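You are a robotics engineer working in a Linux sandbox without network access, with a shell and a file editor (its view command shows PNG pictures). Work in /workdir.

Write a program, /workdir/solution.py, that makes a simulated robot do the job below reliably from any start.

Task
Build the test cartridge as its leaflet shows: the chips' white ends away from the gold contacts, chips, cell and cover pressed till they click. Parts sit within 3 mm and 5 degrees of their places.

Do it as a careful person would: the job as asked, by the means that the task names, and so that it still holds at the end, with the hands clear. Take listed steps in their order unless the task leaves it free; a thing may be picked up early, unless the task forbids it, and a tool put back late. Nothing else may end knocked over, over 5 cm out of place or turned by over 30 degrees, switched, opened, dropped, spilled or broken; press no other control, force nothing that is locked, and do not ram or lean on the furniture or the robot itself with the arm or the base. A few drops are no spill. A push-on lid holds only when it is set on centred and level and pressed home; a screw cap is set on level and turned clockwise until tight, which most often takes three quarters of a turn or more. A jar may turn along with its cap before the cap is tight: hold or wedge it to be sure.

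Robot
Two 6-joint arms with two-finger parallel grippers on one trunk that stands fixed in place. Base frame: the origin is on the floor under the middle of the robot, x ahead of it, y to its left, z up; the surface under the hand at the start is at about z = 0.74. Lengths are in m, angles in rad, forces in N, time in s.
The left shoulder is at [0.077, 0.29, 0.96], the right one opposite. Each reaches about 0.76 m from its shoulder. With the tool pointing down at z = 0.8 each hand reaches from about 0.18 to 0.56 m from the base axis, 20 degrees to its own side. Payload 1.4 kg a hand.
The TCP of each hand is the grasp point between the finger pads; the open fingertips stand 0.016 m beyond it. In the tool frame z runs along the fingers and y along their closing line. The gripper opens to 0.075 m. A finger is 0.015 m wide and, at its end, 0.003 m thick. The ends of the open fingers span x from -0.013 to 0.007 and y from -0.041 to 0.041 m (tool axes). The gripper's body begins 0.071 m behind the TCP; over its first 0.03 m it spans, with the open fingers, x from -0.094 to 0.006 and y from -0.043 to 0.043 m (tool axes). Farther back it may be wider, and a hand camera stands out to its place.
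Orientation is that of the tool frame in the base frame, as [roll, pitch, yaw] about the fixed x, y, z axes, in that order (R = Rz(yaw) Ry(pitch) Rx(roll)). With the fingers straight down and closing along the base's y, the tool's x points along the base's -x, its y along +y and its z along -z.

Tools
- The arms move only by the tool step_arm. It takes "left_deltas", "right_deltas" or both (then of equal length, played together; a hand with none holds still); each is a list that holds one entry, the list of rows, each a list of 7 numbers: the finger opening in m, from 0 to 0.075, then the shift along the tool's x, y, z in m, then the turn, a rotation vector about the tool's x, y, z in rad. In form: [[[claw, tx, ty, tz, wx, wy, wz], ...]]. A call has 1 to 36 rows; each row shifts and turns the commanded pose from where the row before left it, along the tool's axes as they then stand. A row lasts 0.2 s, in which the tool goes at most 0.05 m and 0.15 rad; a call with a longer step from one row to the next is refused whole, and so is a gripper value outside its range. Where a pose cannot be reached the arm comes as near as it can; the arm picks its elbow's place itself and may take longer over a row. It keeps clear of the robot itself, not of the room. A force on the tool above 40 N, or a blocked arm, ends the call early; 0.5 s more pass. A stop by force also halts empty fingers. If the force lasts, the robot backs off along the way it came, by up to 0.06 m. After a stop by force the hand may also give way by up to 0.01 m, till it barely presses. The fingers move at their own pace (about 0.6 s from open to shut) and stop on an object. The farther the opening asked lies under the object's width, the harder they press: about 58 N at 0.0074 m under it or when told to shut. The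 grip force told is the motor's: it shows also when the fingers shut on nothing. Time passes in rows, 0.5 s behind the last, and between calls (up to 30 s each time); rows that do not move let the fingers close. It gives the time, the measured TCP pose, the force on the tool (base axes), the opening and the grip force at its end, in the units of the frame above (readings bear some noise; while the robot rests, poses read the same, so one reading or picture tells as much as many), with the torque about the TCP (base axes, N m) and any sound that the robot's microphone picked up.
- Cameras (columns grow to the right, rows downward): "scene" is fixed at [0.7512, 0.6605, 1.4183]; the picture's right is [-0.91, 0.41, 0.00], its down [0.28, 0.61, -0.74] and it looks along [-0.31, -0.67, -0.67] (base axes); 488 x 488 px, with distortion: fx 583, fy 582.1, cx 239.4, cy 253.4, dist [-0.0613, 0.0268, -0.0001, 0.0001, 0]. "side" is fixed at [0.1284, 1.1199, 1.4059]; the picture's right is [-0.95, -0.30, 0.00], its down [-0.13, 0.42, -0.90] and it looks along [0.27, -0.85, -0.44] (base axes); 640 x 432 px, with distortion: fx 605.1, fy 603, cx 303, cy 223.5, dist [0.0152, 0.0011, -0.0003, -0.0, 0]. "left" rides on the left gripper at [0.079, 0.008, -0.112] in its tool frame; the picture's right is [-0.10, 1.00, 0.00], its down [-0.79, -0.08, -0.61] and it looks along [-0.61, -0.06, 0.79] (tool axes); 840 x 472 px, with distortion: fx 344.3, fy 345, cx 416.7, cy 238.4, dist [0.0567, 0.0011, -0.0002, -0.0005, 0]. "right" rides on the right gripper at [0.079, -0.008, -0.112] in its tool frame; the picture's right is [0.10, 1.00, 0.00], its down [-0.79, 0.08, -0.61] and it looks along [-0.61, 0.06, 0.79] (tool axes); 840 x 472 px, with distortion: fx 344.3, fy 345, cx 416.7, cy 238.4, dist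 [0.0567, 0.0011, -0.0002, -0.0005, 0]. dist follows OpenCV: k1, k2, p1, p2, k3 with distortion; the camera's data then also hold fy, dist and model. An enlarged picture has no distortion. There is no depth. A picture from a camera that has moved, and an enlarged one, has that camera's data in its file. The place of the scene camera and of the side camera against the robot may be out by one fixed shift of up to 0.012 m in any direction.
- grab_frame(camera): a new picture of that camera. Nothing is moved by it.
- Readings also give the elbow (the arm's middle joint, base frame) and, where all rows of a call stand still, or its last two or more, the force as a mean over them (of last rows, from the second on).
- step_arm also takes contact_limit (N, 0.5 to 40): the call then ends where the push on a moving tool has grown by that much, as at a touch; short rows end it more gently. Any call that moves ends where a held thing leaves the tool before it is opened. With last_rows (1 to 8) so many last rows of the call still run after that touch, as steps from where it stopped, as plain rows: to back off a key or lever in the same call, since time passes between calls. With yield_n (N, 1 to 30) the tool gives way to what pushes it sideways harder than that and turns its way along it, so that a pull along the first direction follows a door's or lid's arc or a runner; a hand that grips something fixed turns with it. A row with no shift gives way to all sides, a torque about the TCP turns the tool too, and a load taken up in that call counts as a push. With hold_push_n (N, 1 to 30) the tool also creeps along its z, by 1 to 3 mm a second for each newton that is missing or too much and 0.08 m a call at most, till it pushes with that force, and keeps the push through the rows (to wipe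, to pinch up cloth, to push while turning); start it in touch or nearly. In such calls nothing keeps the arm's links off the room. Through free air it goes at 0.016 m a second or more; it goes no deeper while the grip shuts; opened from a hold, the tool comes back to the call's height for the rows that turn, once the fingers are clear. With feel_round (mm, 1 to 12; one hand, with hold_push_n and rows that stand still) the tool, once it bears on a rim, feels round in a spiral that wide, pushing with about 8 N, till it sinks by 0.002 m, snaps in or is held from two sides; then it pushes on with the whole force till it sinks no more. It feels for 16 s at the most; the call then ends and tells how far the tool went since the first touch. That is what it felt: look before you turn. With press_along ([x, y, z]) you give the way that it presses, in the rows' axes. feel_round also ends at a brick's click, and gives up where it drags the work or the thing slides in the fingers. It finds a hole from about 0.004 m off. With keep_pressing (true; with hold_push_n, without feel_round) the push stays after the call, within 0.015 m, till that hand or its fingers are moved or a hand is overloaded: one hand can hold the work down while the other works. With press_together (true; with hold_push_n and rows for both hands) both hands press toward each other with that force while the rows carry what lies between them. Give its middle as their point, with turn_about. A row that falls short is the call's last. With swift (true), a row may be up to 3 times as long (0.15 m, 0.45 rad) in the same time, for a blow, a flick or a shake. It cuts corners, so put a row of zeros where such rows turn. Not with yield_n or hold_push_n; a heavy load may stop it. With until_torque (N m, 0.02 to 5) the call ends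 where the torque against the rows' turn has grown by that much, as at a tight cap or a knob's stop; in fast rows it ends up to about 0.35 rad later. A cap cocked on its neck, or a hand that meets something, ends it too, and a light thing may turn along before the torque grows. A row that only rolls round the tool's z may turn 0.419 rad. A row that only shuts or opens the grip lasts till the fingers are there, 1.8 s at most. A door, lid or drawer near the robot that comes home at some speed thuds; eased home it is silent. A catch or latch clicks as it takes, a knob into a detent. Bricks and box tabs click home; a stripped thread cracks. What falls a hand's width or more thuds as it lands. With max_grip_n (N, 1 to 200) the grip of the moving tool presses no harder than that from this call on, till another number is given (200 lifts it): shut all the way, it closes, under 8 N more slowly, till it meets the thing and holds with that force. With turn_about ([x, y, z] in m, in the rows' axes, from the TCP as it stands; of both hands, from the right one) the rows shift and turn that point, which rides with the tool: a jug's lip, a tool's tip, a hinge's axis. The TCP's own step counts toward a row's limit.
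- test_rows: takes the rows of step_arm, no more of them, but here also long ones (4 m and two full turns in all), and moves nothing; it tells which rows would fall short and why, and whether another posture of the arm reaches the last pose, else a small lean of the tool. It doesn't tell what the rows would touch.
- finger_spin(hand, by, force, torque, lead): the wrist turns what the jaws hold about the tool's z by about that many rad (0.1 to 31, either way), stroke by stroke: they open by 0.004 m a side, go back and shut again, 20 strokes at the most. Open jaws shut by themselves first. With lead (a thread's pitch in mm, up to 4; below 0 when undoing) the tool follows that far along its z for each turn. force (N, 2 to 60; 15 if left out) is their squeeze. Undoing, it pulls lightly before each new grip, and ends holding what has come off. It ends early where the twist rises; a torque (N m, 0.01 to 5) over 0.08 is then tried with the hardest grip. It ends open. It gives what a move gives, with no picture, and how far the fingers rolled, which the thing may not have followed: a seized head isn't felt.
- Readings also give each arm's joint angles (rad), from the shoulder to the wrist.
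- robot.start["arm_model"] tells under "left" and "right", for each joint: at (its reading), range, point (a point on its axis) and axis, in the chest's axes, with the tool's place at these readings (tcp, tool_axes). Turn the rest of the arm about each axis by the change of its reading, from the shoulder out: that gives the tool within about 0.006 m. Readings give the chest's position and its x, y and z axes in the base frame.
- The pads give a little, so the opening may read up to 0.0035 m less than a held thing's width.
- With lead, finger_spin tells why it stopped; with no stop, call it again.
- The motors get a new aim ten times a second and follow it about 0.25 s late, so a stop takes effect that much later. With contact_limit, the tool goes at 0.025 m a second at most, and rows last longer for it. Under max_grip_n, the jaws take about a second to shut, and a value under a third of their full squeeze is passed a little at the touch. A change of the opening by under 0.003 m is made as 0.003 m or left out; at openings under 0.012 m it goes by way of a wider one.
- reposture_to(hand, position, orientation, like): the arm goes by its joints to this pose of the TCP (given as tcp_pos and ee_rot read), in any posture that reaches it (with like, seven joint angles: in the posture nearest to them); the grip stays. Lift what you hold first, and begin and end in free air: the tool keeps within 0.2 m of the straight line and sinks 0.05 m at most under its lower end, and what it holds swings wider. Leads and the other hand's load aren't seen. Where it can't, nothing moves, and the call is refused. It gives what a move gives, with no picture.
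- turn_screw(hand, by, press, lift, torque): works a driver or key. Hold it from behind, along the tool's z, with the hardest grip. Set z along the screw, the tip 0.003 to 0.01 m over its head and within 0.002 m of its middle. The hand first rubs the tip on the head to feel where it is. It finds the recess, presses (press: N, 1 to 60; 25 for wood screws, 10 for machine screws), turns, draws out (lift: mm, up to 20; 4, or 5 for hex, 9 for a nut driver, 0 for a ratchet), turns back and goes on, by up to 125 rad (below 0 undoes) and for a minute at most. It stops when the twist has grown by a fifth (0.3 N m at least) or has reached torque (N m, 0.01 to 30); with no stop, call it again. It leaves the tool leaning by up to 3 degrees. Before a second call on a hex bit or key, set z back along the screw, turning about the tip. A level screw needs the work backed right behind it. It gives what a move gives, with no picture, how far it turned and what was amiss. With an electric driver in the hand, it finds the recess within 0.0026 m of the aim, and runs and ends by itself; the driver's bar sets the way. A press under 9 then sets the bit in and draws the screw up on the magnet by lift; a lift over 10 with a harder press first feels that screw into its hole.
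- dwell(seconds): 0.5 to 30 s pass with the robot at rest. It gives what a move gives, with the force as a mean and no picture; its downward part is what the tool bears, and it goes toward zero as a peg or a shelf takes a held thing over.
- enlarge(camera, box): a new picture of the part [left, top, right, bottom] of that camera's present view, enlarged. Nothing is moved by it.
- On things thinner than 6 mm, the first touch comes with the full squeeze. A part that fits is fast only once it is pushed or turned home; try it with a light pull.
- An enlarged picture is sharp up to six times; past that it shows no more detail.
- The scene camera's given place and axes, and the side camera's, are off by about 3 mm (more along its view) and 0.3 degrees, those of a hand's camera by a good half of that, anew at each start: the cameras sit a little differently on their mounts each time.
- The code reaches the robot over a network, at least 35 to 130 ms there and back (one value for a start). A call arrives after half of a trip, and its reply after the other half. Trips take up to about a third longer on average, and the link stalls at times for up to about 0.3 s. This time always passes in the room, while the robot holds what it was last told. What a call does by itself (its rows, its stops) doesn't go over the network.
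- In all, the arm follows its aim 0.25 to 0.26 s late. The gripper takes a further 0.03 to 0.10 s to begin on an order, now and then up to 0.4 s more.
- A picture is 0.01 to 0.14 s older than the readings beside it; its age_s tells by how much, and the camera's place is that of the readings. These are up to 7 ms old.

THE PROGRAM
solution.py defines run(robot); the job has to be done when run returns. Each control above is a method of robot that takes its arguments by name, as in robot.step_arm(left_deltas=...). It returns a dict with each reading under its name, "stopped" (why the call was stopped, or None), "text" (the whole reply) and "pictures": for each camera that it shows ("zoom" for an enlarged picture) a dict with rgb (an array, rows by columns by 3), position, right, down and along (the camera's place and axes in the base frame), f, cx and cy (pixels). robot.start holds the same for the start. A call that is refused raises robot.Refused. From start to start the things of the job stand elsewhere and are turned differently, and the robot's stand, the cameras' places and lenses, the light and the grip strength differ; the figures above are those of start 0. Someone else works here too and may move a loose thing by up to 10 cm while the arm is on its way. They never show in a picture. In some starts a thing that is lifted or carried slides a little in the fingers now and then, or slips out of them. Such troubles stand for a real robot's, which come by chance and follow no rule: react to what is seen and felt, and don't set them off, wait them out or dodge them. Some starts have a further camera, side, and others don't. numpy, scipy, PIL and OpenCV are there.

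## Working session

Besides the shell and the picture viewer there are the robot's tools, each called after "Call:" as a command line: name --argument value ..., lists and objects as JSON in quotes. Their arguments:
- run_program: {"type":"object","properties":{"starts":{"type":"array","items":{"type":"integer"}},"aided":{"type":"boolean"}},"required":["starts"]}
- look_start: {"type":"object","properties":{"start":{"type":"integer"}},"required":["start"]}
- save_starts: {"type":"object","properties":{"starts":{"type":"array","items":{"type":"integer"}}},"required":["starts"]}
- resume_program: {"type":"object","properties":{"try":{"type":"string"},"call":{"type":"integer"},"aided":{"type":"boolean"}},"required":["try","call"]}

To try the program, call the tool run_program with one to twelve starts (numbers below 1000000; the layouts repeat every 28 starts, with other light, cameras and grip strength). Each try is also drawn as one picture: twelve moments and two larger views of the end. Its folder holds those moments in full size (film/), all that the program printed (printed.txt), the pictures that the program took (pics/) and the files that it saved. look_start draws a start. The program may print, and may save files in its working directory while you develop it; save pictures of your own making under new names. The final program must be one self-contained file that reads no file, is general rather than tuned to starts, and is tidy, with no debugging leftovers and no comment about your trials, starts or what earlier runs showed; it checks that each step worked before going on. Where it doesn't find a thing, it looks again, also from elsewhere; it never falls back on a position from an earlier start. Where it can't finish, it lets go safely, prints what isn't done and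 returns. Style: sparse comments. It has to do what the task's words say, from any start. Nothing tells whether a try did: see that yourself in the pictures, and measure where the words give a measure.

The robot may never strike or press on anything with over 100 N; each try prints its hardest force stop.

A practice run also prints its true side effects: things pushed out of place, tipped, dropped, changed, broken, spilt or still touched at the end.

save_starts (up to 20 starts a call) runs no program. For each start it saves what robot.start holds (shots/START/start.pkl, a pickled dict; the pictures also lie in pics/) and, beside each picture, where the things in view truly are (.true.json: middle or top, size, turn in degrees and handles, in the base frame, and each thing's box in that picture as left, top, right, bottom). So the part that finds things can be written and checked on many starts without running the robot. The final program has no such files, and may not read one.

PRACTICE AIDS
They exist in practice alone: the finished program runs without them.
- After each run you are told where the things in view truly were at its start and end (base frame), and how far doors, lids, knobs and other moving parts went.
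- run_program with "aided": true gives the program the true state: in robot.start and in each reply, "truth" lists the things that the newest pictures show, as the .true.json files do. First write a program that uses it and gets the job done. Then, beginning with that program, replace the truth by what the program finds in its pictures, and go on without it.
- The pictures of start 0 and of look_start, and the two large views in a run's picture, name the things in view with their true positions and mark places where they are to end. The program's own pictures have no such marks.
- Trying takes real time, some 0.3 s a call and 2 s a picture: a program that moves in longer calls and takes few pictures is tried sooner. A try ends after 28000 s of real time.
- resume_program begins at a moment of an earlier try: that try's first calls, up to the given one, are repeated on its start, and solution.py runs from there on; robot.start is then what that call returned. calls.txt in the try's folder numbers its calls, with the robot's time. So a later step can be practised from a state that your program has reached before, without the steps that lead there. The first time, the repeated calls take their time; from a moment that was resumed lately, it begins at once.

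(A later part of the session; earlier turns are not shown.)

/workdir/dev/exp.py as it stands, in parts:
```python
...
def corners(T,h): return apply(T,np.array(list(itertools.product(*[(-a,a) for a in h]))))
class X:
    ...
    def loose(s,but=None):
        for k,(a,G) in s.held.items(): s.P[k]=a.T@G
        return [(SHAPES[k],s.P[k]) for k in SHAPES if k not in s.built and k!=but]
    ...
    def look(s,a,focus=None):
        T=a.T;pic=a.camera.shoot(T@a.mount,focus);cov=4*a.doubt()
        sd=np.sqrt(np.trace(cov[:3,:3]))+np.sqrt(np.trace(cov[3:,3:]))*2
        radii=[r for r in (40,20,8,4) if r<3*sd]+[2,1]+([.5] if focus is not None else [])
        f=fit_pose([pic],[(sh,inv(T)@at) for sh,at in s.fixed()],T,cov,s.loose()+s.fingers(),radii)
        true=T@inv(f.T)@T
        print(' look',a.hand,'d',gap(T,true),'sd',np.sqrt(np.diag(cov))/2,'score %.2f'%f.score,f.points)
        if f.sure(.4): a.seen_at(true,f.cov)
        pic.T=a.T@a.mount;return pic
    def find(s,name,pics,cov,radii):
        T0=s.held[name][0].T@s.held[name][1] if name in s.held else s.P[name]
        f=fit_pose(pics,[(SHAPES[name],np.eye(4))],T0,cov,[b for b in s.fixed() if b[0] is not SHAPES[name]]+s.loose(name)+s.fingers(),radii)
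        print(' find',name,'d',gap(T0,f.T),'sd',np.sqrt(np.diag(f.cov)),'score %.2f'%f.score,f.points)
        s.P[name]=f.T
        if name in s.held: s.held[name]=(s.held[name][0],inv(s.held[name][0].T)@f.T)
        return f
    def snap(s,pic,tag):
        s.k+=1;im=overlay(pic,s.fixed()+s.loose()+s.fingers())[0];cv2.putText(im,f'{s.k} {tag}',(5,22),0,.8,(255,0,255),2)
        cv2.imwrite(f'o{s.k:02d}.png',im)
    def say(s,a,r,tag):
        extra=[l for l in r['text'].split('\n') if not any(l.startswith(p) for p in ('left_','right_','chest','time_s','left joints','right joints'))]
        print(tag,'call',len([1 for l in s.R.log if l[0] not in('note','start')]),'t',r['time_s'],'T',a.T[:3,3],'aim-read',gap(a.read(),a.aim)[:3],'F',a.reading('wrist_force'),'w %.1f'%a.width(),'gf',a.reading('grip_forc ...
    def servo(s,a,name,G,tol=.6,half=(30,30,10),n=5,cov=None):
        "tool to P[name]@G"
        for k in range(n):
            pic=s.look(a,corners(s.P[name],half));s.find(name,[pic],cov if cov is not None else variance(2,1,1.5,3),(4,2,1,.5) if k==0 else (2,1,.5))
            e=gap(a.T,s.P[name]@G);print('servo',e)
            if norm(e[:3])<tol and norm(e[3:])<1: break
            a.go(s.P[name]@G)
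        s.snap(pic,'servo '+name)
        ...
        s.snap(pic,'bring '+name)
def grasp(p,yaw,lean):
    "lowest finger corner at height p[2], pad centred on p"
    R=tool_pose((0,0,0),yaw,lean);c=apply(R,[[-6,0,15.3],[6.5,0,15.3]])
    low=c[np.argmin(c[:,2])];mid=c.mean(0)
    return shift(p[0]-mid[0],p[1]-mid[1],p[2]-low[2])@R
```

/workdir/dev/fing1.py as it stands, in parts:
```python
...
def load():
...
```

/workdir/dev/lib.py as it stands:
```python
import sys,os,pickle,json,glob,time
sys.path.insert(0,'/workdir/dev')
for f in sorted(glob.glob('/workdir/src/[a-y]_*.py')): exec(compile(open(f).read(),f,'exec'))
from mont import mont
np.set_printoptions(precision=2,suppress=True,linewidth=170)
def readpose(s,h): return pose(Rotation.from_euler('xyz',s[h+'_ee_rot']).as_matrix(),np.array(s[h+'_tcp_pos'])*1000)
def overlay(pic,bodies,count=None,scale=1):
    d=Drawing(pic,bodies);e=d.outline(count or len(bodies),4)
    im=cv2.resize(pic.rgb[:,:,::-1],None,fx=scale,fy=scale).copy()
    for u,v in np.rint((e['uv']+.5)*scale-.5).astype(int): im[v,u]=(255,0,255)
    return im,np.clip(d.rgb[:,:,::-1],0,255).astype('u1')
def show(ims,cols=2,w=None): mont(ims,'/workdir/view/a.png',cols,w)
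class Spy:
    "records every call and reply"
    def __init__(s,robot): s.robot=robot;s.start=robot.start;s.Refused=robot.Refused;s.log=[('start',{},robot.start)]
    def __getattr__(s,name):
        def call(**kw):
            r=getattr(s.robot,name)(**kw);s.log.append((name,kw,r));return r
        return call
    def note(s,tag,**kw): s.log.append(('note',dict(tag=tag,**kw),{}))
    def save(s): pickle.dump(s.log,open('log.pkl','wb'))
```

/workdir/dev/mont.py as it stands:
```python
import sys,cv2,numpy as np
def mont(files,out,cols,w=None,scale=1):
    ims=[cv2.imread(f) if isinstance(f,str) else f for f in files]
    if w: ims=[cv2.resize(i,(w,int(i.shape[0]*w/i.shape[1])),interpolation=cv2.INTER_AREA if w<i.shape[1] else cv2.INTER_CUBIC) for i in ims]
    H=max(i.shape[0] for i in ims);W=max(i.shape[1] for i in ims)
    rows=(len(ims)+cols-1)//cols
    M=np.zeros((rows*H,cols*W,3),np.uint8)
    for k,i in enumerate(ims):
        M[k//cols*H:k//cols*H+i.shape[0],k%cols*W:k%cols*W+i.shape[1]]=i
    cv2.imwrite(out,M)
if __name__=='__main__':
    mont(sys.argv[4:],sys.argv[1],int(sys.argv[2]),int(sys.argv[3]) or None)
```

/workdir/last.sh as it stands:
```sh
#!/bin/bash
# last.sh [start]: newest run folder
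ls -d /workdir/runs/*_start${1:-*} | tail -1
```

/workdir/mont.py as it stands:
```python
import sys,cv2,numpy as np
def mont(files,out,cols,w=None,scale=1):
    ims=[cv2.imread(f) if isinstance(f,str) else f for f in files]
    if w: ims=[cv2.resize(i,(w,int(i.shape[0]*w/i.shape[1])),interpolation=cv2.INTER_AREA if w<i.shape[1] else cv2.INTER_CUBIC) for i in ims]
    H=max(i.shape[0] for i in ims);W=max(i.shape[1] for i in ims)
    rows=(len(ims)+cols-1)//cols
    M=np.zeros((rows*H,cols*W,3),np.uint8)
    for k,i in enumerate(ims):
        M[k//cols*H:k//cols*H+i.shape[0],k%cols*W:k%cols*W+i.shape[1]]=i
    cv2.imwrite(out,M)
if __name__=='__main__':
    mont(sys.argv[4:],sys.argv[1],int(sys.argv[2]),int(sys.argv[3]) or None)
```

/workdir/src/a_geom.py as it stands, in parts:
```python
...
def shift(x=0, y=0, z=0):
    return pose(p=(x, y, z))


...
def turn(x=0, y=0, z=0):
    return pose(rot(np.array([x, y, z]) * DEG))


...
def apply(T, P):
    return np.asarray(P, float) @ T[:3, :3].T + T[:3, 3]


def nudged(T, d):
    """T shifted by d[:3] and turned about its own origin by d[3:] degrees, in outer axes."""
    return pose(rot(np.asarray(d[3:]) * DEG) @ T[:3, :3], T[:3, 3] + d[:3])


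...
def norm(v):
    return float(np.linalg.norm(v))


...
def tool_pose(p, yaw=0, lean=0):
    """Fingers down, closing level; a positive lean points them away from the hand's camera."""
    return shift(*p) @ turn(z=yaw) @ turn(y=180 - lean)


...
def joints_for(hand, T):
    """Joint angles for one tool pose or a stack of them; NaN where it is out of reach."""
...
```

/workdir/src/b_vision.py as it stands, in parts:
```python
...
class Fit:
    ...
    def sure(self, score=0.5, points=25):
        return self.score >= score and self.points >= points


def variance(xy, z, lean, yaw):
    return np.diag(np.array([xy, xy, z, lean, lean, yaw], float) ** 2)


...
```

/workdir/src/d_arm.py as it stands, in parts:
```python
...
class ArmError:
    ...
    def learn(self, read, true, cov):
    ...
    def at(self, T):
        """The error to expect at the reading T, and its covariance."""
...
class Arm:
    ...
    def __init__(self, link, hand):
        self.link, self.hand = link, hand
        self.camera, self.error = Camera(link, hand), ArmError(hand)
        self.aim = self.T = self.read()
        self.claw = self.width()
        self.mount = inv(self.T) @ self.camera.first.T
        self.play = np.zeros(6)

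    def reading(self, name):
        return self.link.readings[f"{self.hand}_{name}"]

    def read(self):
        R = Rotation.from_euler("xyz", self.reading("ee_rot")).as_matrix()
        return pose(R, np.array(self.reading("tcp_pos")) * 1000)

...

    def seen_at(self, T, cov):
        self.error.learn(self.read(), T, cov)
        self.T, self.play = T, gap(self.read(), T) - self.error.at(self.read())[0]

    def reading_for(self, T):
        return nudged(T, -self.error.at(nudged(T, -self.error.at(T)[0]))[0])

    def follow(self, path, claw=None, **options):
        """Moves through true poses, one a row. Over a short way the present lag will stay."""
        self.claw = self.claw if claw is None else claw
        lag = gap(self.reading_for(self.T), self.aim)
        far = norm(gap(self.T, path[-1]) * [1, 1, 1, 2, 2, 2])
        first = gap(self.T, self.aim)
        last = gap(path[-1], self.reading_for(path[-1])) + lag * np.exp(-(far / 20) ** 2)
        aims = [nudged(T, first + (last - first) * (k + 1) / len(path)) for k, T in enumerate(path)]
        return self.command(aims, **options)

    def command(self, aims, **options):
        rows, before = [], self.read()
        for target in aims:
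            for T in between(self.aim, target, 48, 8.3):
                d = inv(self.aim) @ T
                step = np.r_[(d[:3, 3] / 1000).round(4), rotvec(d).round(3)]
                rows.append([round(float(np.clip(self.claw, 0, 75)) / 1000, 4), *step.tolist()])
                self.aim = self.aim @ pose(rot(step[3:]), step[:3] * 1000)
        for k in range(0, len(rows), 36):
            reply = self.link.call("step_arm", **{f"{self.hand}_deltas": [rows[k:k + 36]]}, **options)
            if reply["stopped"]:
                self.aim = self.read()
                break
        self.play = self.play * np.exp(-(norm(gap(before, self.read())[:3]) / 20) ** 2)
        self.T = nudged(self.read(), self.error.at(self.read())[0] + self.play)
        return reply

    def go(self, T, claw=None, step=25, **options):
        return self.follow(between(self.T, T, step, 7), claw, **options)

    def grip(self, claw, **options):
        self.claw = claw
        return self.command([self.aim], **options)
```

```bash
cd /workdir && d=$(./last.sh); cat $d/printed.txt; rm -f view/a.png; python mont.py view/a.png 2 700 $d/o*.png
```

```text
mount [  78.7     6.15 -112.14] 0.8744062299519625
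 look left d [ 0.97  2.09 -0.88  0.31  0.93 -0.46] sd [8.78 8.59 9.14 2.25 2.41 2.32] score 0.88 428
mount [  79.42   -9.4  -110.3 ] 0.8850013856167247
 look right d [ 3.71 -4.97 -2.5  -2.13  0.88  1.92] sd [8.77 8.51 8.94 2.23 2.41 2.32] score 0.86 432
 look left d [-0.48 -1.27  0.46 -1.02  1.08  0.09] sd [4.44 5.42 6.34 1.32 1.76 0.62] score 0.87 409
 look left d [ 0.08  0.79 -0.64  0.11  0.03  0.03] sd [1.44 1.78 1.89 0.21 0.35 0.26] score 0.88 286
 find cartridge board d [-0.08 -0.53 -0.34  0.    0.08 -0.03] sd [0.03 0.09 0.07 0.05 0.07 0.04] score 0.87 1891
servo [ 1.39 -2.27  2.51  0.09 -0.19 -0.04]
 look left d [ 0.15  0.96 -0.08 -0.03 -0.05  0.08] sd [1.08 1.43 1.5  0.16 0.27 0.21] score 0.88 314
 find cartridge board d [ 0.01 -0.04 -0.12  0.    0.04 -0.  ] sd [0.03 0.09 0.07 0.05 0.08 0.05] score 0.88 1885
servo [-1.27 -0.35 -1.83  0.13  0.27 -0.  ]
 look left d [-0.01 -0.19 -0.12  0.01  0.04 -0.  ] sd [1.11 1.45 1.52 0.16 0.28 0.21] score 0.88 302
 find cartridge board d [-0.01  0.02  0.07 -0.01 -0.05  0.  ] sd [0.03 0.09 0.07 0.05 0.07 0.04] score 0.87 1928
servo [ 0.53  0.45  1.24  0.1  -0.08  0.01]
 look left d [ 0.03 -0.52  0.72 -0.04 -0.02 -0.04] sd [1.08 1.44 1.51 0.16 0.27 0.21] score 0.88 317
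 find cartridge board d [-0.    0.01 -0.03  0.01  0.03  0.  ] sd [0.03 0.09 0.07 0.05 0.08 0.04] score 0.88 1926
servo [-1.81  1.03 -2.7   0.16  0.34  0.01]
 look left d [-0.05  0.42 -0.81  0.02  0.07  0.1 ] sd [1.13 1.46 1.52 0.16 0.28 0.21] score 0.89 295
 find cartridge board d [ 0.01  0.04  0.07 -0.01 -0.03  0.  ] sd [0.03 0.09 0.07 0.05 0.07 0.04] score 0.86 1894
servo [ 2.49 -0.53  2.74 -0.39 -0.34  0.01]
down call 19 t 14.2 T [577.29 210.4  782.31] aim-read [-0.8  -0.63 -0.44] F [2.6, -1.0, 2.3] w 49.9 gf 0.2 | None | []
 look left d [-0.37 -1.38  0.34  0.04 -0.1  -0.11] sd [1.15 1.46 1.53 0.16 0.28 0.21] score 0.89 273
 find cartridge board d [0.03 0.13 0.03 0.03 0.06 0.02] sd [0.03 0.08 0.06 0.04 0.07 0.04] score 0.82 1808
servo [ 0.09  0.82 -0.21  0.02  0.09  0.04]
 look left d [ 0.24 -0.25  0.47 -0.01 -0.07 -0.09] sd [1.14 1.46 1.53 0.16 0.28 0.21] score 0.89 271
 find cartridge board d [-0.02 -0.11  0.01 -0.03 -0.08  0.01] sd [0.03 0.08 0.06 0.04 0.07 0.04] score 0.82 1772
servo [0.21 0.78 0.22 0.01 0.03 0.05]
 look left d [-0.09 -0.23 -0.08 -0.    0.09 -0.07] sd [1.14 1.46 1.53 0.16 0.28 0.21] score 0.89 275
 find cartridge board d [ 0.    0.03 -0.   -0.    0.01 -0.01] sd [0.03 0.09 0.06 0.05 0.07 0.04] score 0.82 1793
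servo [ 0.    0.74 -0.09  0.    0.06  0.05]
 look left d [-0.02 -0.23 -0.09  0.   -0.04 -0.01] sd [1.14 1.46 1.52 0.16 0.28 0.21] score 0.88 273
 find cartridge board d [-0.01 -0.04 -0.01  0.    0.01 -0.02] sd [0.03 0.09 0.06 0.05 0.07 0.04] score 0.81 1759
servo [-0.38  0.53  0.19  0.01  0.1   0.04]
 look left d [ 0.05  0.1  -0.05  0.01  0.01 -0.04] sd [1.13 1.44 1.51 0.16 0.27 0.21] score 0.88 273
 find cartridge board d [0.01 0.04 0.   0.01 0.01 0.02] sd [0.03 0.09 0.06 0.05 0.07 0.04] score 0.82 1790
servo [-0.05  0.05 -0.07 -0.11 -0.2   0.02]
grip call 29 t 20.4 T [576.89 209.82 781.9 ] aim-read [-0.72  0.74  0.6 ] F [6.9, -0.6, 0.8] w 36.9 gf 58.2 | None | []
lift call 30 t 21.2 T [576.8  209.94 804.38] aim-read [-0.06  0.02  2.65] F [-5.3, 0.1, -0.8] w 36.9 gf 57.9 | None | []
 look left d [-0.11 -0.1  -0.36  0.    0.01 -0.02] sd [1.04 1.41 1.48 0.16 0.27 0.2 ] score 0.94 401
 find cartridge board d [-0.06 -0.05  0.45 -0.   -0.38 -0.03] sd [0.05 0.09 0.06 0.05 0.08 0.06] score 0.85 1577
carry call 32 t 23.8 T [514.42  23.71 801.38] aim-read [-0.32  1.63  0.35] F [-10.4, 5.3, 0.2] w 36.9 gf 57.7 | None | []
 look left d [ 0.37  1.94 -0.75  0.32 -0.11 -0.11] sd [2.43 2.3  2.53 0.31 0.42 0.33] score 0.83 245
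 look left d [ 0.27  1.07 -1.41  0.3   0.06  0.06] sd [1.39 1.5  1.69 0.2  0.28 0.23] score 0.80 586
 find cartridge board d [-0.05  0.11  0.04  0.05  0.   -0.04] sd [0.05 0.1  0.07 0.05 0.09 0.07] score 0.80 1271
bring [ 1.01 -1.18  3.02 -0.21 -0.1   0.03]
 look left d [ 0.26 -0.16  0.75 -0.08  0.    0.07] sd [1.2  1.32 1.49 0.18 0.24 0.2 ] score 0.81 560
 find cartridge board d [ 0.01 -0.01 -0.02  0.01  0.02  0.  ] sd [0.05 0.1  0.07 0.05 0.09 0.07] score 0.80 1273
bring [-1.27  0.02 -1.42 -0.01  0.14 -0.05]
 look left d [-0.46  0.91 -1.5   0.07  0.18 -0.04] sd [1.34 1.46 1.65 0.2  0.27 0.22] score 0.81 589
 find cartridge board d [-0.02 -0.03 -0.01 -0.01  0.02 -0.02] sd [0.05 0.1  0.07 0.05 0.09 0.07] score 0.80 1276
bring [ 0.92 -1.03  1.26 -0.19 -0.21 -0.15]
 look left d [ 1.1  -0.43  1.88 -0.15 -0.24  0.11] sd [1.33 1.45 1.64 0.2  0.27 0.22] score 0.81 566
 find cartridge board d [ 0.03  0.04  0.02  0.03 -0.05  0.02] sd [0.05 0.1  0.07 0.05 0.09 0.06] score 0.80 1261
bring [-1.85  0.41 -3.36 -0.    0.13 -0.19]
 look left d [ 0.12  0.78 -1.1   0.18  0.03  0.05] sd [1.36 1.47 1.65 0.2  0.27 0.22] score 0.78 571
 find cartridge board d [-0.03 -0.01  0.01 -0.01  0.03 -0.01] sd [0.05 0.1  0.07 0.05 0.09 0.06] score 0.80 1304
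bring [ 1.73 -1.44  2.19 -0.22 -0.19 -0.16]
 look left d [ 0.2   0.26  0.73 -0.09 -0.01  0.03] sd [1.34 1.45 1.65 0.2  0.27 0.22] score 0.81 572
 find cartridge board d [ 0.03  0.   -0.02  0.01 -0.   -0.  ] sd [0.05 0.1  0.07 0.05 0.09 0.07] score 0.81 1265
bring [-1.49  0.14 -2.17  0.04  0.38  0.12]
 look left d [-0.56 -1.42  0.14  0.02 -0.06 -0.17] sd [1.34 1.45 1.64 0.2  0.27 0.22] score 0.80 569
 find cartridge board d [-0.01  0.01  0.04  0.01  0.01  0.02] sd [0.05 0.1  0.07 0.05 0.09 0.07] score 0.80 1300
bring [-0.    0.73  0.34  0.14 -0.13  0.19]
down 5 call 49 t 34.2 T [513.3   25.74 782.94] aim-read [ 0.23 -0.3  -1.45] F [9.1, -4.9, 1.4] w 36.9 gf 58.1 | None | []
 look left d [-0.57 -0.32 -0.56  0.    0.01  0.02] sd [1.35 1.46 1.64 0.2  0.27 0.22] score 0.77 571
 find cartridge board d [ 0.01 -0.01 -0.03  0.01 -0.02 -0.01] sd [0.05 0.1  0.07 0.05 0.09 0.07] score 0.81 1281
   rel [-1.53  0.13  5.71 -0.13  0.23 -0.17]
down 2 call 51 t 35.4 T [513.29  24.28 777.73] aim-read [ 1.08  0.71 -0.5 ] F [-2.7, 1.7, 0.1] w 36.9 gf 57.3 | None | []
 look left d [ 0.94  1.45  0.66 -0.04  0.06 -0.02] sd [1.37 1.48 1.67 0.2  0.27 0.23] score 0.78 596
 find cartridge board d [-0.04  0.01 -0.01  0.03  0.02 -0.03] sd [0.05 0.11 0.07 0.06 0.09 0.07] score 0.80 1249
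   rel [ 0.15  0.46  1.66  0.06 -0.22  0.36]
down 0 call 53 t 36.6 T [514.91  25.87 776.93] aim-read [ 0.31  0.05 -0.67] F [-6.2, 2.2, 0.2] w 36.9 gf 57.8 | None | []
 look left d [-0.26 -0.46 -0.04  0.06 -0.06  0.07] sd [1.35 1.46 1.64 0.2  0.27 0.22] score 0.75 573
 find cartridge board d [-0.01 -0.03 -0.01 -0.02  0.    0.  ] sd [0.05 0.1  0.06 0.05 0.09 0.07] score 0.83 1306
   rel [ 0.52  0.16  0.15  0.09 -0.17 -0.02]
down -2 call 55 t 37.9 T [514.65  25.32 776.38] aim-read [-0.16  0.   -2.32] F [1.8, -0.1, 4.2] w 36.9 gf 58.2 | None | []
 look left d [ 0.02 -0.22  0.17  0.01  0.02 -0.09] sd [1.36 1.47 1.65 0.2  0.27 0.22] score 0.79 637
 find cartridge board d [0.03 0.05 0.02 0.02 0.01 0.  ] sd [0.05 0.1  0.06 0.05 0.09 0.06] score 0.83 1299
   rel [ 0.56 -0.14 -0.17  0.01 -0.15  0.01]
open call 57 t 39.3 T [514.57  25.19 776.66] aim-read [-0.06 -0.1  -2.42] F [0.3, -0.8, 2.4] w 46.0 gf 0.0 | None | []
up call 58 t 40.3 T [513.29  25.74 803.18] aim-read [ 1.24 -0.47  3.17] F [0.8, -0.8, -2.2] w 46.0 gf 0.0 | None | []
 look left d [-0.54  0.2  -1.34  0.08 -0.04  0.08] sd [1.32 1.45 1.64 0.2  0.27 0.22] score 0.78 511
 find cartridge board d [-0.13 -0.11  0.04  0.   -0.    0.  ] sd [0.04 0.11 0.1  0.07 0.11 0.06] score 0.91 1517
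   rel [ 0.42 -0.26 -0.13  0.01 -0.15  0.02]
0 20 -0.4152906238149967
0 30 -0.49481666030194704
0 40 -1.0
-90 20 -0.3031097504955964
-90 30 -0.39107248286907303
-90 40 -1.0
```

```bash
cd /workdir
cat > solution.py <<'E'
import sys; sys.path.insert(0,'/workdir/dev')
from exp import *
import io,contextlib
def run(robot):
    n=0 if abs(robot.start['left_tcp_pos'][0]-.3098)<.0003 else 1
    x=X(robot,n);g=np.random.default_rng(n);out=[]
    try:
        x.arm['right'].go(tool_pose((300,-400,960)),step=45)
        a=x.arm['left']
        for yaw in (0,-90):
            T=x.K@tool_pose((-12,20,55),yaw,25)
            a.go(shift(z=30)@T,step=45);x.look(a);a.go(T);x.look(a);A=a.aim.copy()
            for k in range(90):
                mode=k//30
                d=np.zeros(6)
                if mode==0: d[:3]=g.normal(size=3)*[1,1,1]
                if mode==1: d[:3]=g.normal(size=3)*[.7,.7,0]+[0,0,5-2.5*(k%4)]
                if mode==2: d[:3]=[0,0,6*(k%2)]
                a.command([nudged(A,d)])
                with contextlib.redirect_stdout(io.StringIO()): x.look(a,corners(x.K@SHELL_AT,(35,70,10)))
                out.append(dict(yaw=yaw,mode=mode,aim=a.aim,read=a.read(),true=a.T,F=a.reading('wrist_force')));x.R.log.clear()
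    finally: pickle.dump(out,open('small.pkl','wb'))
E
```

```text
(no output)
```

Call:
run_program --starts '[0,1]'

```text
start 0: the program ran to its end; ended at 208 s after 373 calls; force stops 0; side effects: none; picture: runs/012_start0/film.png
truly, at the start (base frame, m): cartridge board middle [0.573, 0.205, 0.767], turned -90.0 degrees; program chip middle [0.508, 0.334, 0.745], turned 136.0 degrees; picture chip middle [0.398, -0.062, 0.745], turned -159.0 degrees; memory chip middle [0.401, 0.173, 0.745], turned 10.0 degrees; logic chip middle [0.48, -0.105, 0.763], turned -90.0 degrees; coin cell middle [0.48, -0.175, 0.763], turned -90.0 degrees; cartridge cover middle [0.591, -0.155, 0.761], turned -45.0 degrees; cartridge bottom shell middle [0.51, 0.02, 0.757], turned -90.0 degrees; cartridge kit board middle [0.525, 0.02, 0.751], turned -90.0 degrees
truly, at the end (base frame, m): cartridge board middle [0.573, 0.205, 0.767], turned -90.0 degrees; program chip middle [0.508, 0.334, 0.745], turned 136.0 degrees; picture chip middle [0.398, -0.062, 0.745], turned -159.0 degrees; memory chip middle [0.401, 0.173, 0.745], turned 10.0 degrees; logic chip middle [0.48, -0.105, 0.763], turned -90.0 degrees; coin cell middle [0.48, -0.175, 0.763], turned -90.0 degrees; cartridge cover middle [0.591, -0.155, 0.761], turned -45.0 degrees; cartridge bottom shell middle [0.51, 0.02, 0.757], turned -90.0 degrees; cartridge kit board middle [0.525, 0.02, 0.751], turned -90.0 degrees; cartridge leaflet middle [0.767, 0.081, 0.873], turned -89.0 degrees
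mount [  78.7     6.15 -112.14] 0.8744062299519625
 look left d [ 0.97  2.09 -0.88  0.31  0.93 -0.46] sd [8.78 8.59 9.14 2.25 2.41 2.32] score 0.88 428
mount [  79.42   -9.4  -110.3 ] 0.8850013856167247
 look right d [ 3.71 -4.97 -2.5  -2.13  0.88  1.92] sd [8.77 8.51 8.94 2.23 2.41 2.32] score 0.86 432
 look left d [-0.13  3.15 -1.85  0.14  0.3  -0.14] sd [3.32 3.61 6.13 0.59 0.61 0.52] score 0.89 699
 look left d [ 0.53 -0.06  0.19  0.01  0.05 -0.09] sd [1.38 1.59 1.79 0.23 0.27 0.24] score 0.92 910
 look left d [-1.15 -1.27  0.76 -0.42  0.29  0.12] sd [3.82 4.17 3.72 1.05 1.1  0.49] score 0.83 366
 look left d [ 1.15  1.47  0.25 -0.05  0.14  0.11] sd [1.4  1.53 1.72 0.21 0.29 0.24] score 0.86 638

start 1: the program ran to its end; ended at 182 s after 373 calls; force stops 0; side effects: none; picture: runs/012_start1/film.png
truly, at the start (base frame, m): cartridge board middle [0.573, 0.205, 0.767], turned -90.0 degrees; program chip middle [0.396, -0.086, 0.745], turned -179.0 degrees; picture chip middle [0.415, 0.075, 0.752], turned -104.0 degrees; memory chip middle [0.564, 0.287, 0.756], turned -80.0 degrees; logic chip middle [0.48, -0.105, 0.763], turned -90.0 degrees; coin cell middle [0.48, -0.175, 0.763], turned -90.0 degrees; cartridge cover middle [0.59, -0.192, 0.761], turned -130.0 degrees; cartridge bottom shell middle [0.51, 0.02, 0.757], turned -90.0 degrees; cartridge kit board middle [0.525, 0.02, 0.751], turned -90.0 degrees
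truly, at the end (base frame, m): cartridge board middle [0.573, 0.205, 0.767], turned -90.0 degrees; program chip middle [0.396, -0.086, 0.745], turned -179.0 degrees; picture chip middle [0.415, 0.075, 0.752], turned -104.0 degrees; memory chip middle [0.564, 0.287, 0.756], turned -80.0 degrees; logic chip middle [0.48, -0.105, 0.763], turned -90.0 degrees; coin cell middle [0.48, -0.175, 0.763], turned -90.0 degrees; cartridge cover middle [0.59, -0.192, 0.761], turned -130.0 degrees; cartridge bottom shell middle [0.51, 0.02, 0.757], turned -90.0 degrees; cartridge kit board middle [0.525, 0.02, 0.751], turned -90.0 degrees; cartridge leaflet middle [0.765, 0.02, 0.873], turned -90.0 degrees
mount [  78.83   10.23 -112.79] 0.8670316157546654
 look left d [-1.46 -2.5  -0.89 -1.94  0.08  2.8 ] sd [8.78 8.6  9.17 2.25 2.4  2.32] score 0.83 409
mount [  80.32   -7.15 -113.8 ] 0.8943773467221365
 look right d [ 2.11 -1.24 -4.89  0.55 -2.17  1.15] sd [8.58 8.37 8.74 2.26 2.38 2.32] score 0.83 350
 look left d [-0.7   4.49 -0.84  0.1   0.38  0.32] sd [3.27 3.61 5.98 0.57 0.61 0.54] score 0.86 728
 look left d [ 1.42  0.6  -0.14 -0.12 -0.03 -0.1 ] sd [1.36 1.58 1.77 0.23 0.27 0.24] score 0.90 897
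 look left d [-2.07  1.08  1.19 -1.74 -1.81  0.52] sd [3.84 4.19 3.72 1.04 1.11 0.49] score 0.75 359
 look left d [1.46 1.24 0.16 0.04 0.07 0.07] sd [1.4  1.55 1.74 0.22 0.3  0.24] score 0.82 579
```

```bash
cd /workdir/dev; cat > small.py <<'E'
from lib import *
for f in sorted(glob.glob('/workdir/runs/*/small.pkl'))[-2:]:
  D=pickle.load(open(f,'rb'))
  for yaw in (0,-90):
    E=[d for d in D if d['yaw']==yaw];A0=E[0]['aim']
    aim,read,true=(np.array([gap(A0,d[k]) for d in E]) for k in ('aim','read','true'))
    qa,qr,qt=(np.array([joints_for('left',d[k]) for d in E])*1e3 for k in ('aim','read','true'))
    print(f,yaw)
    for m in range(3):
        s=slice(m*30+1,m*30+30);print(' mode',m,'read-aim',(read-aim)[s,:3].mean(0),(read-aim)[s,:3].std(0),'true-read sd',(true-read)[s,:3].std(0),'true-aim sd',(true-aim)[s,:3].std(0))
    for name,idx in (('mode1 top',range(32,60,4)),('mode1 -1',range(33,60,4)),('mode1 -2',range(34,60,4)),('mode1 -3',range(35,60,4)),('mode2 down',range(62,90,2)),('mode2 up',range(61,90,2))):
        e=(true-aim)[list(idx),:3]-(true-aim)[:,:3].mean(0);print('  ',name,e.mean(0),e.std(0))
    if f==sorted(glob.glob('/workdir/runs/*/small.pkl'))[-1] and yaw==0:
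        p=qt-qr;p-=p.mean(0)
        for k in list(range(1,20))+list(range(60,72)): print('   dq',(qa[k]-qa[k-1]).round(0),'read-aim',(qr-qa)[k].round(0),'play',p[k].round(0),E[k]['F'])
E
python small.py
```

```text
/workdir/runs/012_start0/small.pkl 0
 mode 0 read-aim [-0.45 -0.32 -0.79] [0.72 0.44 1.05] true-read sd [0.48 0.82 0.28] true-aim sd [0.84 0.96 1.25]
 mode 1 read-aim [-0.25 -0.45 -0.05] [0.52 0.39 1.06] true-read sd [0.33 0.48 0.44] true-aim sd [0.46 0.69 1.4 ]
 mode 2 read-aim [-0.18 -0.42 -0.76] [0.48 0.57 1.6 ] true-read sd [0.36 0.55 0.47] true-aim sd [0.38 0.27 1.96]
   mode1 top [-0.02 -0.26 -1.32] [0.47 0.73 0.35]
   mode1 -1 [ 0.16 -0.03  0.2 ] [0.42 0.74 1.01]
   mode1 -2 [-0.03  0.3   1.15] [0.38 0.48 1.14]
   mode1 -3 [0.17 0.17 1.73] [0.5  0.67 0.37]
   mode2 down [ 0.32 -0.36  1.73] [0.29 0.21 0.49]
   mode2 up [-0.2   0.03 -2.08] [0.26 0.17 0.48]
/workdir/runs/012_start0/small.pkl -90
 mode 0 read-aim [-0.3  -0.56 -0.22] [0.68 0.48 1.25] true-read sd [0.54 0.81 0.36] true-aim sd [1.05 0.95 1.49]
 mode 1 read-aim [-0.08 -0.16 -0.1 ] [0.61 0.47 1.1 ] true-read sd [0.35 0.51 0.43] true-aim sd [0.77 0.55 1.38]
 mode 2 read-aim [-0.19 -0.2  -0.32] [0.46 0.3  1.25] true-read sd [0.18 0.21 0.44] true-aim sd [0.48 0.24 1.55]
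   mode1 top [-0.29 -0.01 -1.45] [0.73 0.43 0.85]
   mode1 -1 [-0.03  0.28 -0.1 ] [0.82 0.73 1.34]
   mode1 -2 [0.   0.06 1.09] [0.81 0.38 0.8 ]
   mode1 -3 [0.39 0.11 0.96] [0.6  0.52 0.63]
   mode2 down [0.09 0.08 1.23] [0.52 0.26 0.82]
   mode2 up [-0.1   0.19 -1.53] [0.42 0.21 0.59]
/workdir/runs/012_start1/small.pkl 0
 mode 0 read-aim [-0.32 -0.28 -0.2 ] [0.52 0.39 0.95] true-read sd [0.46 0.78 0.35] true-aim sd [0.66 0.99 1.22]
 mode 1 read-aim [-0.31  0.07 -0.04] [0.33 0.36 1.02] true-read sd [0.31 0.5  0.42] true-aim sd [0.41 0.57 1.39]
 mode 2 read-aim [-0.22 -0.06 -0.49] [0.37 0.29 1.44] true-read sd [0.21 0.27 0.58] true-aim sd [0.4  0.25 1.95]
   mode1 top [-0.21  0.22 -1.77] [0.24 0.43 0.44]
   mode1 -1 [-0.02 -0.21  0.5 ] [0.58 0.5  0.98]
   mode1 -2 [0.14 0.11 1.02] [0.36 0.46 0.47]
   mode1 -3 [-0.21  0.18  1.22] [0.29 0.67 0.97]
   mode2 down [ 0.38 -0.06  1.72] [0.32 0.21 0.42]
   mode2 up [-0.17  0.26 -2.12] [0.27 0.18 0.29]
   dq [ 1. -7. 12. -5.  1.  1.] read-aim [ 2. -4.  9. -4.  0. -3.] play [-2.  4. -5.  4. -2.  2.] [7.1, -5.7, -1.8]
   dq [-0.  4. -6.  3. -0. -0.] read-aim [ 1. -3.  4. -1. -0. -1.] play [-1. -0. -1.  0. -1. -1.] [-3.5, 2.1, -0.2]
   dq [ 0.  4. -9.  5.  0.  0.] read-aim [ 1. -3.  0.  1. -2. -1.] play [-1. -1.  2. -2.  1. -0.] [-3.7, 2.6, 0.6]
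   dq [ 1. -2.  8. -6.  1.  1.] read-aim [ 1. -1. -2.  2. -1. -2.] play [-3. -1.  1. -1. -2. -2.] [-5.0, 4.4, 1.1]
   dq [-2.  4. -9.  4. -1. -2.] read-aim [-0.  1. -5.  2. -3. -3.] play [-0. -2.  3. -2.  1.  0.] [-7.4, 5.7, 1.1]
   dq [ 2. -5.  8. -3.  1.  2.] read-aim [-1.  2. -3.  4. -2. -4.] play [-2.  0.  2. -2. -0.  0.] [4.0, -1.2, -0.4]
   dq [-3. -3.  2.  0. -1. -3.] read-aim [ 1.  3. -3.  2. -1. -1.] play [ 0.  0.  0. -1. -0. -0.] [2.0, -2.3, -0.7]
   dq [ 8.  1.  3. -2.  3.  8.] read-aim [-0.  2.  2.  0. -3. -5.] play [-4.  0.  0.  0. -1. -1.] [-5.6, 2.7, -0.9]
   dq [-6.  3. -6.  2. -2. -6.] read-aim [ 1. -0.  0. -1. -1. -3.] play [ 3. -1.  1. -1. -1.  1.] [-3.0, 0.7, 0.3]
   dq [ -0.  14. -24.  10.  -0.  -0.] read-aim [ 1. -4.  7. -6. -1. -1.] play [ 2. -1.  1. -0. -0. -0.] [-3.7, 1.8, 0.1]
   dq [-3. -6.  7. -2. -1. -3.] read-aim [ 1.  3. -6.  2. -0. -1.] play [ 3. -2.  4. -4. -0. -0.] [-0.6, -0.3, -1.4]
   dq [ 7. -3.  8. -3.  2.  6.] read-aim [-1.  2. -1.  2. -3. -6.] play [-2. -0.  2. -2.  0.  0.] [4.4, -1.6, -1.1]
   dq [-1.  2. -1. -2. -0. -1.] read-aim [ 1.  0. -1.  3. -2. -5.] play [-2. -0.  1. -1. -0.  0.] [-0.7, 1.3, 0.1]
   dq [-0. -2.  2.  0. -0. -0.] read-aim [ 1.  3. -4.  3. -2. -5.] play [-2. -1.  2. -1. -0.  0.] [-1.2, 0.5, -0.9]
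   dq [-2. -1.  4. -3. -1. -2.] read-aim [ 1.  2. -1.  1. -2. -3.] play [-0.  1. -2.  1.  0.  0.] [3.1, -1.5, 0.4]
   dq [-2. -2. -0.  1. -1. -2.] read-aim [ 1.  5. -3.  3. -1. -1.] play [ 2.  0.  0. -1.  0. -0.] [3.3, -2.0, -0.4]
   dq [ 2. -4. 11. -6.  1.  2.] read-aim [ 1.  2. -1.  1. -1. -2.] play [-1.  3. -4.  3. -1. -1.] [8.3, -5.4, -2.4]
   dq [  1.   9. -23.  14.   0.   1.] read-aim [ 0. -0. -5.  4. -2. -4.] play [-0. -2.  3. -2.  0.  1.] [-4.1, 2.6, 0.2]
   dq [ 1. -1.  7. -6.  0.  1.] read-aim [ 0. -2. -3.  4. -2. -4.] play [-2. -0.  1. -1. -0. -1.] [-0.2, -0.2, 1.3]
   dq [ -0.   1. -12.  11.  -0.  -0.] read-aim [ 0. -2.  3. -3. -2. -6.] play [-0. -1.  1. -1.  1.  1.] [-2.5, 1.3, 0.0]
   dq [ -0.  -8. -10.  18.  -0.  -0.] read-aim [-1.  3.  2. -4. -3. -6.] play [ 0.  2. -3.  2.  1.  1.] [-0.3, 0.2, -1.7]
   dq [  0.   8.  10. -18.   0.   0.] read-aim [ 1. -3.  0.  2. -3. -6.] play [-1. -0. -1.  1.  1.  1.] [1.2, -0.5, 1.6]
   dq [ -0.  -8. -10.  18.  -0.  -0.] read-aim [ 0.  3.  2. -4. -3. -6.] play [-0.  1. -0.  1.  1.  1.] [-0.4, 0.5, -1.3]
   dq [  0.   8.  10. -18.   0.   0.] read-aim [ 1. -0. -2.  4. -1. -3.] play [-1. -2.  1. -1. -0. -1.] [-7.0, 4.9, 0.6]
   dq [ -0.  -8. -10.  18.  -0.  -0.] read-aim [ 0.  1.  5. -4. -1. -6.] play [-0.  1.  0.  0. -1.  1.] [-0.1, -0.2, -1.7]
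   dq [  0.   8.  10. -18.   0.   0.] read-aim [-0. -3. -1.  2. -2. -5.] play [-0. -1.  0. -0.  0. -0.] [1.9, -1.2, 2.2]
   dq [ -0.  -8. -10.  18.  -0.  -0.] read-aim [-0.  3.  0. -1. -1. -4.] play [ 0.  0.  2. -1. -0. -1.] [0.7, 0.5, -1.2]
   dq [  0.   8.  10. -18.   0.   0.] read-aim [-0. -0. -2.  2. -1. -4.] play [ 0. -1. -1.  1. -0. -0.] [-6.4, 2.9, 0.9]
   dq [ -0.  -8. -10.  18.  -0.  -0.] read-aim [-0.  3. -0. -1. -1. -4.] play [ 0.  1. -0.  0. -0. -0.] [0.4, 0.6, -1.4]
   dq [  0.   8.  10. -18.   0.   0.] read-aim [-1.  1. -8.  7. -3. -5.] play [ 1. -1.  2. -2.  1.  0.] [1.4, -0.5, 0.9]
   dq [ -0.  -8. -10.  18.  -0.  -0.] read-aim [-1.  5. -1. -2. -2. -5.] play [ 1.  1. -1.  1.  1. -0.] [0.6, -0.3, -2.0]
/workdir/runs/012_start1/small.pkl -90
 mode 0 read-aim [-0.49 -0.32 -0.05] [0.5  0.4  0.87] true-read sd [0.37 0.53 0.4 ] true-aim sd [0.64 0.67 1.22]
 mode 1 read-aim [-0.39 -0.44 -0.02] [0.37 0.32 1.11] true-read sd [0.29 0.51 0.46] true-aim sd [0.4  0.58 1.48]
 mode 2 read-aim [-0.35 -0.31 -0.33] [0.35 0.29 1.4 ] true-read sd [0.18 0.25 0.37] true-aim sd [0.36 0.19 1.73]
   mode1 top [ 0.01 -0.01 -1.82] [0.26 0.63 0.33]
   mode1 -1 [ 0.18 -0.02  0.39] [0.47 0.49 0.94]
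   mode1 -2 [-0.11 -0.15  0.78] [0.46 0.38 1.16]
   mode1 -3 [-0.13 -0.18  1.  ] [0.29 0.69 1.2 ]
   mode2 down [ 0.32 -0.04  1.48] [0.26 0.14 0.47]
   mode2 up [-0.11  0.19 -1.91] [0.31 0.16 0.26]
```

```bash
cd /workdir
python - <<'E'
s=open('src/d_arm.py').read()
a=s.index('    def seen_at');b=s.index('    def command')
s=s[:a]+'''    def seen_at(self, T, cov):
        self.error.learn(self.read(), T, cov)
        self.T = T

    def reading_for(self, T):
        return nudged(T, -self.error.at(nudged(T, -self.error.at(T)[0]))[0])

    def follow(self, path, claw=None, **options):
        """Moves through true poses, one a row."""
        self.claw = self.claw if claw is None else claw
        first, last = gap(self.T, self.aim), gap(path[-1], self.reading_for(path[-1]))
        aims = [nudged(T, first + (last - first) * (k + 1) / len(path)) for k, T in enumerate(path)]
        return self.command(aims, **options)

    def settle(self, aim, back):
        """Comes to an aim from the same side each time, so that the joints' play repeats."""
        x, y = aim[:2, 3] - [60, 300 * HANDS[self.hand]]
        aside = np.array([-y, x, 0]) * 4 / np.hypot(x, y) + [0, 0, 3]
        start = shift(*back) @ aim
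        rise = [shift(*back) @ self.aim] if gap(self.aim, start)[:3] @ back > 0 else []
        return self.command(rise + [shift(*aside) @ start, start, start, aim])

    def push(self, d, steps=1, **options):
        return self.command([shift(*np.multiply(d, (k + 1) / steps)) @ self.aim for k in range(steps)],
                            **options)

'''+s[b:]
s=s.replace('''        rows, before = [], self.read()
''','''        rows, before = [], self.read()
        play = gap(before, self.T) - self.error.at(before)[0]
''').replace('''        self.play = self.play * np.exp(-(norm(gap(before, self.read())[:3]) / 20) ** 2)
        self.T = nudged(self.read(), self.error.at(self.read())[0] + self.play)
''','''        play *= np.exp(-(norm(gap(before, self.read())[:3]) / 25) ** 2)
        self.T = nudged(self.read(), self.error.at(self.read())[0] + play)
''').replace("        self.play = np.zeros(6)\n","")
open('src/d_arm.py','w').write(s)
s=open('dev/exp.py').read()
s=s.replace("        print(' look'","        if not f.sure(.6) or len(radii)>4: print(' look'").replace("        print(' find'","        if not f.sure(.6) or len(radii)>3: print(' find'")
a=s.index('    def servo');b=s.index('def grasp')
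s=s[:a]+'''    def home(s,a,name,want,focus,tol,cov,n=6,back=(0,0,7),tag=''):
        aim=a.reading_for(want())
        for k in range(n):
            a.settle(shift(z=-1.5*(k==0))@aim,np.array(back));aim=a.aim
            pic=s.look(a,focus);s.find(name,[pic],cov,(4,2,1,.5) if k==0 else (2,1,.5))
            e=gap(a.T,want());print('  home',e)
            if norm(e[:2])<tol and abs(e[2])<1.2 and norm(e[3:])<1: break
            aim=nudged(aim,e*(1 if k==0 else .75))
        s.snap(pic,tag+name);return e
    def pick(s,a,n,G,w,half,hover=8,force=None):
        a.go(shift(z=30)@a.T);a.go(shift(z=50)@s.P[n]@G,claw=w,step=45);s.look(a)
        e=s.home(a,n,lambda:shift(z=hover)@s.P[n]@G,corners(s.P[n],half),.8,variance(2,1,1.5,3),tag='over ')
        s.say(a,a.push([0,0,e[2]-hover]),'down')
        pic=s.look(a,corners(s.P[n],half));s.find(n,[pic],variance(1,1,1,1),(2,1,.5));print('  off',gap(s.P[n]@G,a.T))
        s.say(a,a.grip(0,**({'max_grip_n':force} if force else {})),'grip');s.held[n]=(a,inv(a.T)@s.P[n])
        s.say(a,a.push([0,0,30],2),'lift')
        pic=s.look(a,corners(a.T@s.held[n][1],half));s.find(n,[pic],variance(2,2,4,4),(4,2,1,.5));s.snap(pic,'lifted');print('  in hand',gap(inv(G),s.held[n][1]))
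    def rel(s,a,n,goal,half,tag=None,cov=variance(1,2,3,2)):
        pic=s.look(a,corners(goal,half));f=s.find(n,[pic],cov,(3,1.5,.5));print('   rel',gap(goal,s.P[n]),'%.2f'%f.score)
        if tag: s.snap(pic,tag)
    def place(s,a,n,goal,hover,downs,half,w,tol=.4,off=(0,0)):
        s.say(a,a.go(shift(z=hover+25)@goal@inv(s.held[n][1])),'carry');s.look(a)
        e=s.home(a,n,lambda:shift(*off,hover)@goal@inv(s.held[n][1]),corners(shift(z=hover/2)@goal,half),tol,variance(1.5,1.5,3,3),tag='to ')
        for d in downs:
            s.say(a,a.push([0,0,-d]),f'down {d}');s.rel(a,n,goal,half)
        s.rel(a,n,goal,half,'set')
        s.say(a,a.grip(w),'open');s.loose();del s.held[n];s.rel(a,n,goal,half)
        s.say(a,a.push([0,0,20]),'up');s.rel(a,n,goal,half,'let go')
    def press(s,a,n,goal,p,yaw,lean,half,limits=(8,15,25,32)):
        T=goal@grasp(p,yaw,lean,True);a.go(shift(z=12)@T,claw=0,max_grip_n=200);s.look(a)
        for lim in limits:
            a.settle(a.reading_for(shift(z=5)@T),np.array([0,0,7]));s.look(a,corners(goal,half));print('  over',gap(T,a.T))
            s.say(a,a.push([0,0,-30],15,contact_limit=lim),f'press {lim}');s.rel(a,n,goal,half);print('  tip',gap(T,a.T))
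            a.go(shift(z=12)@T)
        s.rel(a,n,goal,half,'pressed')
'''+'''def grasp(p,yaw,lean,tip=False):
    "lowest finger corner at height p[2], pad centred on p"
    R=tool_pose((0,0,0),yaw,lean);c=apply(R,[[-6,0,15.3],[6.5,0,15.3]])
    low=c[np.argmin(c[:,2])];mid=low if tip else c.mean(0)
    return shift(p[0]-mid[0],p[1]-mid[1],p[2]-low[2])@R
'''
open('dev/exp.py','w').write(s)
E
cat > solution.py <<'E'
import sys; sys.path.insert(0,'/workdir/dev')
from exp import *
def run(robot):
    x=X(robot,0);a=x.arm['left'];b=x.arm['right'];n='cartridge board'
    try:
        b.go(tool_pose((300,-400,960)),step=45)
        x.pick(a,n,grasp((4,-1,3),-90,25),50,(30,60,8))
        x.place(a,n,x.K@SHELL_AT@shift(z=7),8,[10],(35,70,10),46,.6)
        x.built.append(n);B=x.P[n]
        n='program chip';H=(25,25,10)
        print('=== red')
        x.pick(a,n,grasp((0,0,3),90,25),48,H,10,20)
        a.go(shift(z=30)@a.T)
        x.place(a,n,x.K@shift(48,110,0)@turn(z=-45),6,[8],H,44,2)
        x.pick(a,n,grasp((0,0,3.5),0,25),26,H,10,20)
        goal=B@shift(4,45,1.73)
        x.place(a,n,goal,7.5,[2,2,2,2],(30,30,10),20)
        x.press(a,n,goal,(0,0,9.6),0,25,(30,30,10))
    finally: x.R.save()
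E
```

```text
(no output)
```

Call:
run_program --starts '[0]'

```text
start 0: the program ran to its end; ended at 105 s after 116 calls; force stops 0; side effects: none; picture: runs/013_start0/film.png
truly, at the start (base frame, m): cartridge board middle [0.573, 0.205, 0.767], turned -90.0 degrees; program chip middle [0.508, 0.334, 0.745], turned 136.0 degrees; picture chip middle [0.398, -0.062, 0.745], turned -159.0 degrees; memory chip middle [0.401, 0.173, 0.745], turned 10.0 degrees; logic chip middle [0.48, -0.105, 0.763], turned -90.0 degrees; coin cell middle [0.48, -0.175, 0.763], turned -90.0 degrees; cartridge cover middle [0.591, -0.155, 0.761], turned -45.0 degrees; cartridge bottom shell middle [0.51, 0.02, 0.757], turned -90.0 degrees; cartridge kit board middle [0.525, 0.02, 0.751], turned -90.0 degrees
truly, at the end (base frame, m): cartridge board middle [0.511, 0.019, 0.762], turned -90.0 degrees; program chip middle [0.515, 0.064, 0.765], turned -90.0 degrees; picture chip middle [0.398, -0.062, 0.745], turned -159.0 degrees; memory chip middle [0.401, 0.173, 0.745], turned 10.0 degrees; logic chip middle [0.48, -0.105, 0.763], turned -90.0 degrees; coin cell middle [0.48, -0.175, 0.763], turned -90.0 degrees; cartridge cover middle [0.591, -0.155, 0.761], turned -45.0 degrees; cartridge bottom shell middle [0.51, 0.02, 0.757], turned -90.0 degrees; cartridge kit board middle [0.525, 0.02, 0.751], turned -90.0 degrees; cartridge leaflet middle [0.767, 0.081, 0.873], turned -89.0 degrees
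look left d [ 0.06 -0.22 -0.06 -0.09 -0.07 -0.12] sd [1.29 1.47 1.61 0.21 0.26 0.23] score 0.74 2085
  over [-0.87  0.99  5.45  0.41  0.54 -0.18]
press 15 call 103 t 91.2 T [511.49  66.73 787.95] aim-read [0. 0. 0.] F [-1.4, 1.6, 4.2] w 0.0 gf 45.1 | stopped in row 8 (left hand): the force on the tool changed by as much as was asked; the commanded pose now lies on the row's line, as far along as the tool got | ["stopped in row 8 (left hand): the force on the tool changed by as much as was asked; the commanded pose now lies on the row's line, as far along as the tool got"]
 look left d [-0.52 -0.73  0.49  0.12 -0.02  0.06] sd [1.31 1.49 1.62 0.21 0.26 0.23] score 0.73 2019
   rel [ 0.58  0.01  2.58 -0.45 -6.72  0.04] 0.96
  tip [-2.02  0.98  2.46  0.53  0.29 -0.23]
 look left d [ 0.35  1.33 -0.36 -0.06 -0.04  0.08] sd [1.31 1.48 1.62 0.21 0.26 0.23] score 0.71 1843
  over [ 0.61  0.77  3.73 -0.25  0.18  0.14]
press 25 call 108 t 97.3 T [515.86  67.4  785.7 ] aim-read [0. 0. 0.] F [1.2, -1.1, 5.3] w 0.0 gf 44.2 | stopped in row 12 (left hand): the force on the tool changed by as much as was asked; the commanded pose now lies on the row's line, as far along as the tool got | ['heard: snap', "stopped in row 12 (left hand): the force on the tool changed by as much as was asked; the commanded pose now lies on the row's line, as far along as the tool got"]
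 look left d [-1.62 -1.78  0.63  0.19 -0.03  0.  ] sd [1.32 1.5  1.63 0.21 0.26 0.23] score 0.67 1855
   rel [ 0.43  0.04  0.16  0.02 -0.22 -0.07] 0.97
  tip [ 1.26  0.6   0.35  0.2  -0.47  0.03]
 look left d [ 1.17  2.31 -0.55 -0.06  0.09  0.13] sd [1.3  1.48 1.61 0.21 0.26 0.23] score 0.66 1718
  over [-0.51  1.08  2.74 -0.15  0.59  0.16]
press 32 call 113 t 104.0 T [513.15  68.12 784.27] aim-read [0. 0. 0.] F [-8.4, 3.2, 12.1] w 0.0 gf 44.2 | stopped in row 15 (left hand): the force on the tool changed by as much as was asked; the commanded pose now lies on the row's line, as far along as the tool got | ["stopped in row 15 (left hand): the force on the tool changed by as much as was asked; the commanded pose now lies on the row's line, as far along as the tool got"]
 look left d [-0.83 -2.48  2.01 -0.09 -0.26 -0.16] sd [1.32 1.49 1.62 0.21 0.26 0.23] score 0.66 1865
   rel [ 0.39  0.04  0.21 -0.05 -0.22 -0.17] 0.97
  tip [-0.67  0.61  0.29  0.49  0.05 -0.18]
 look left d [-0.59  0.54 -2.36  0.16  0.26  0.01] sd [1.31 1.48 1.62 0.21 0.26 0.23] score 0.68 1826
   rel [ 0.38  0.04  0.25  0.03 -0.25 -0.14] 0.97
```

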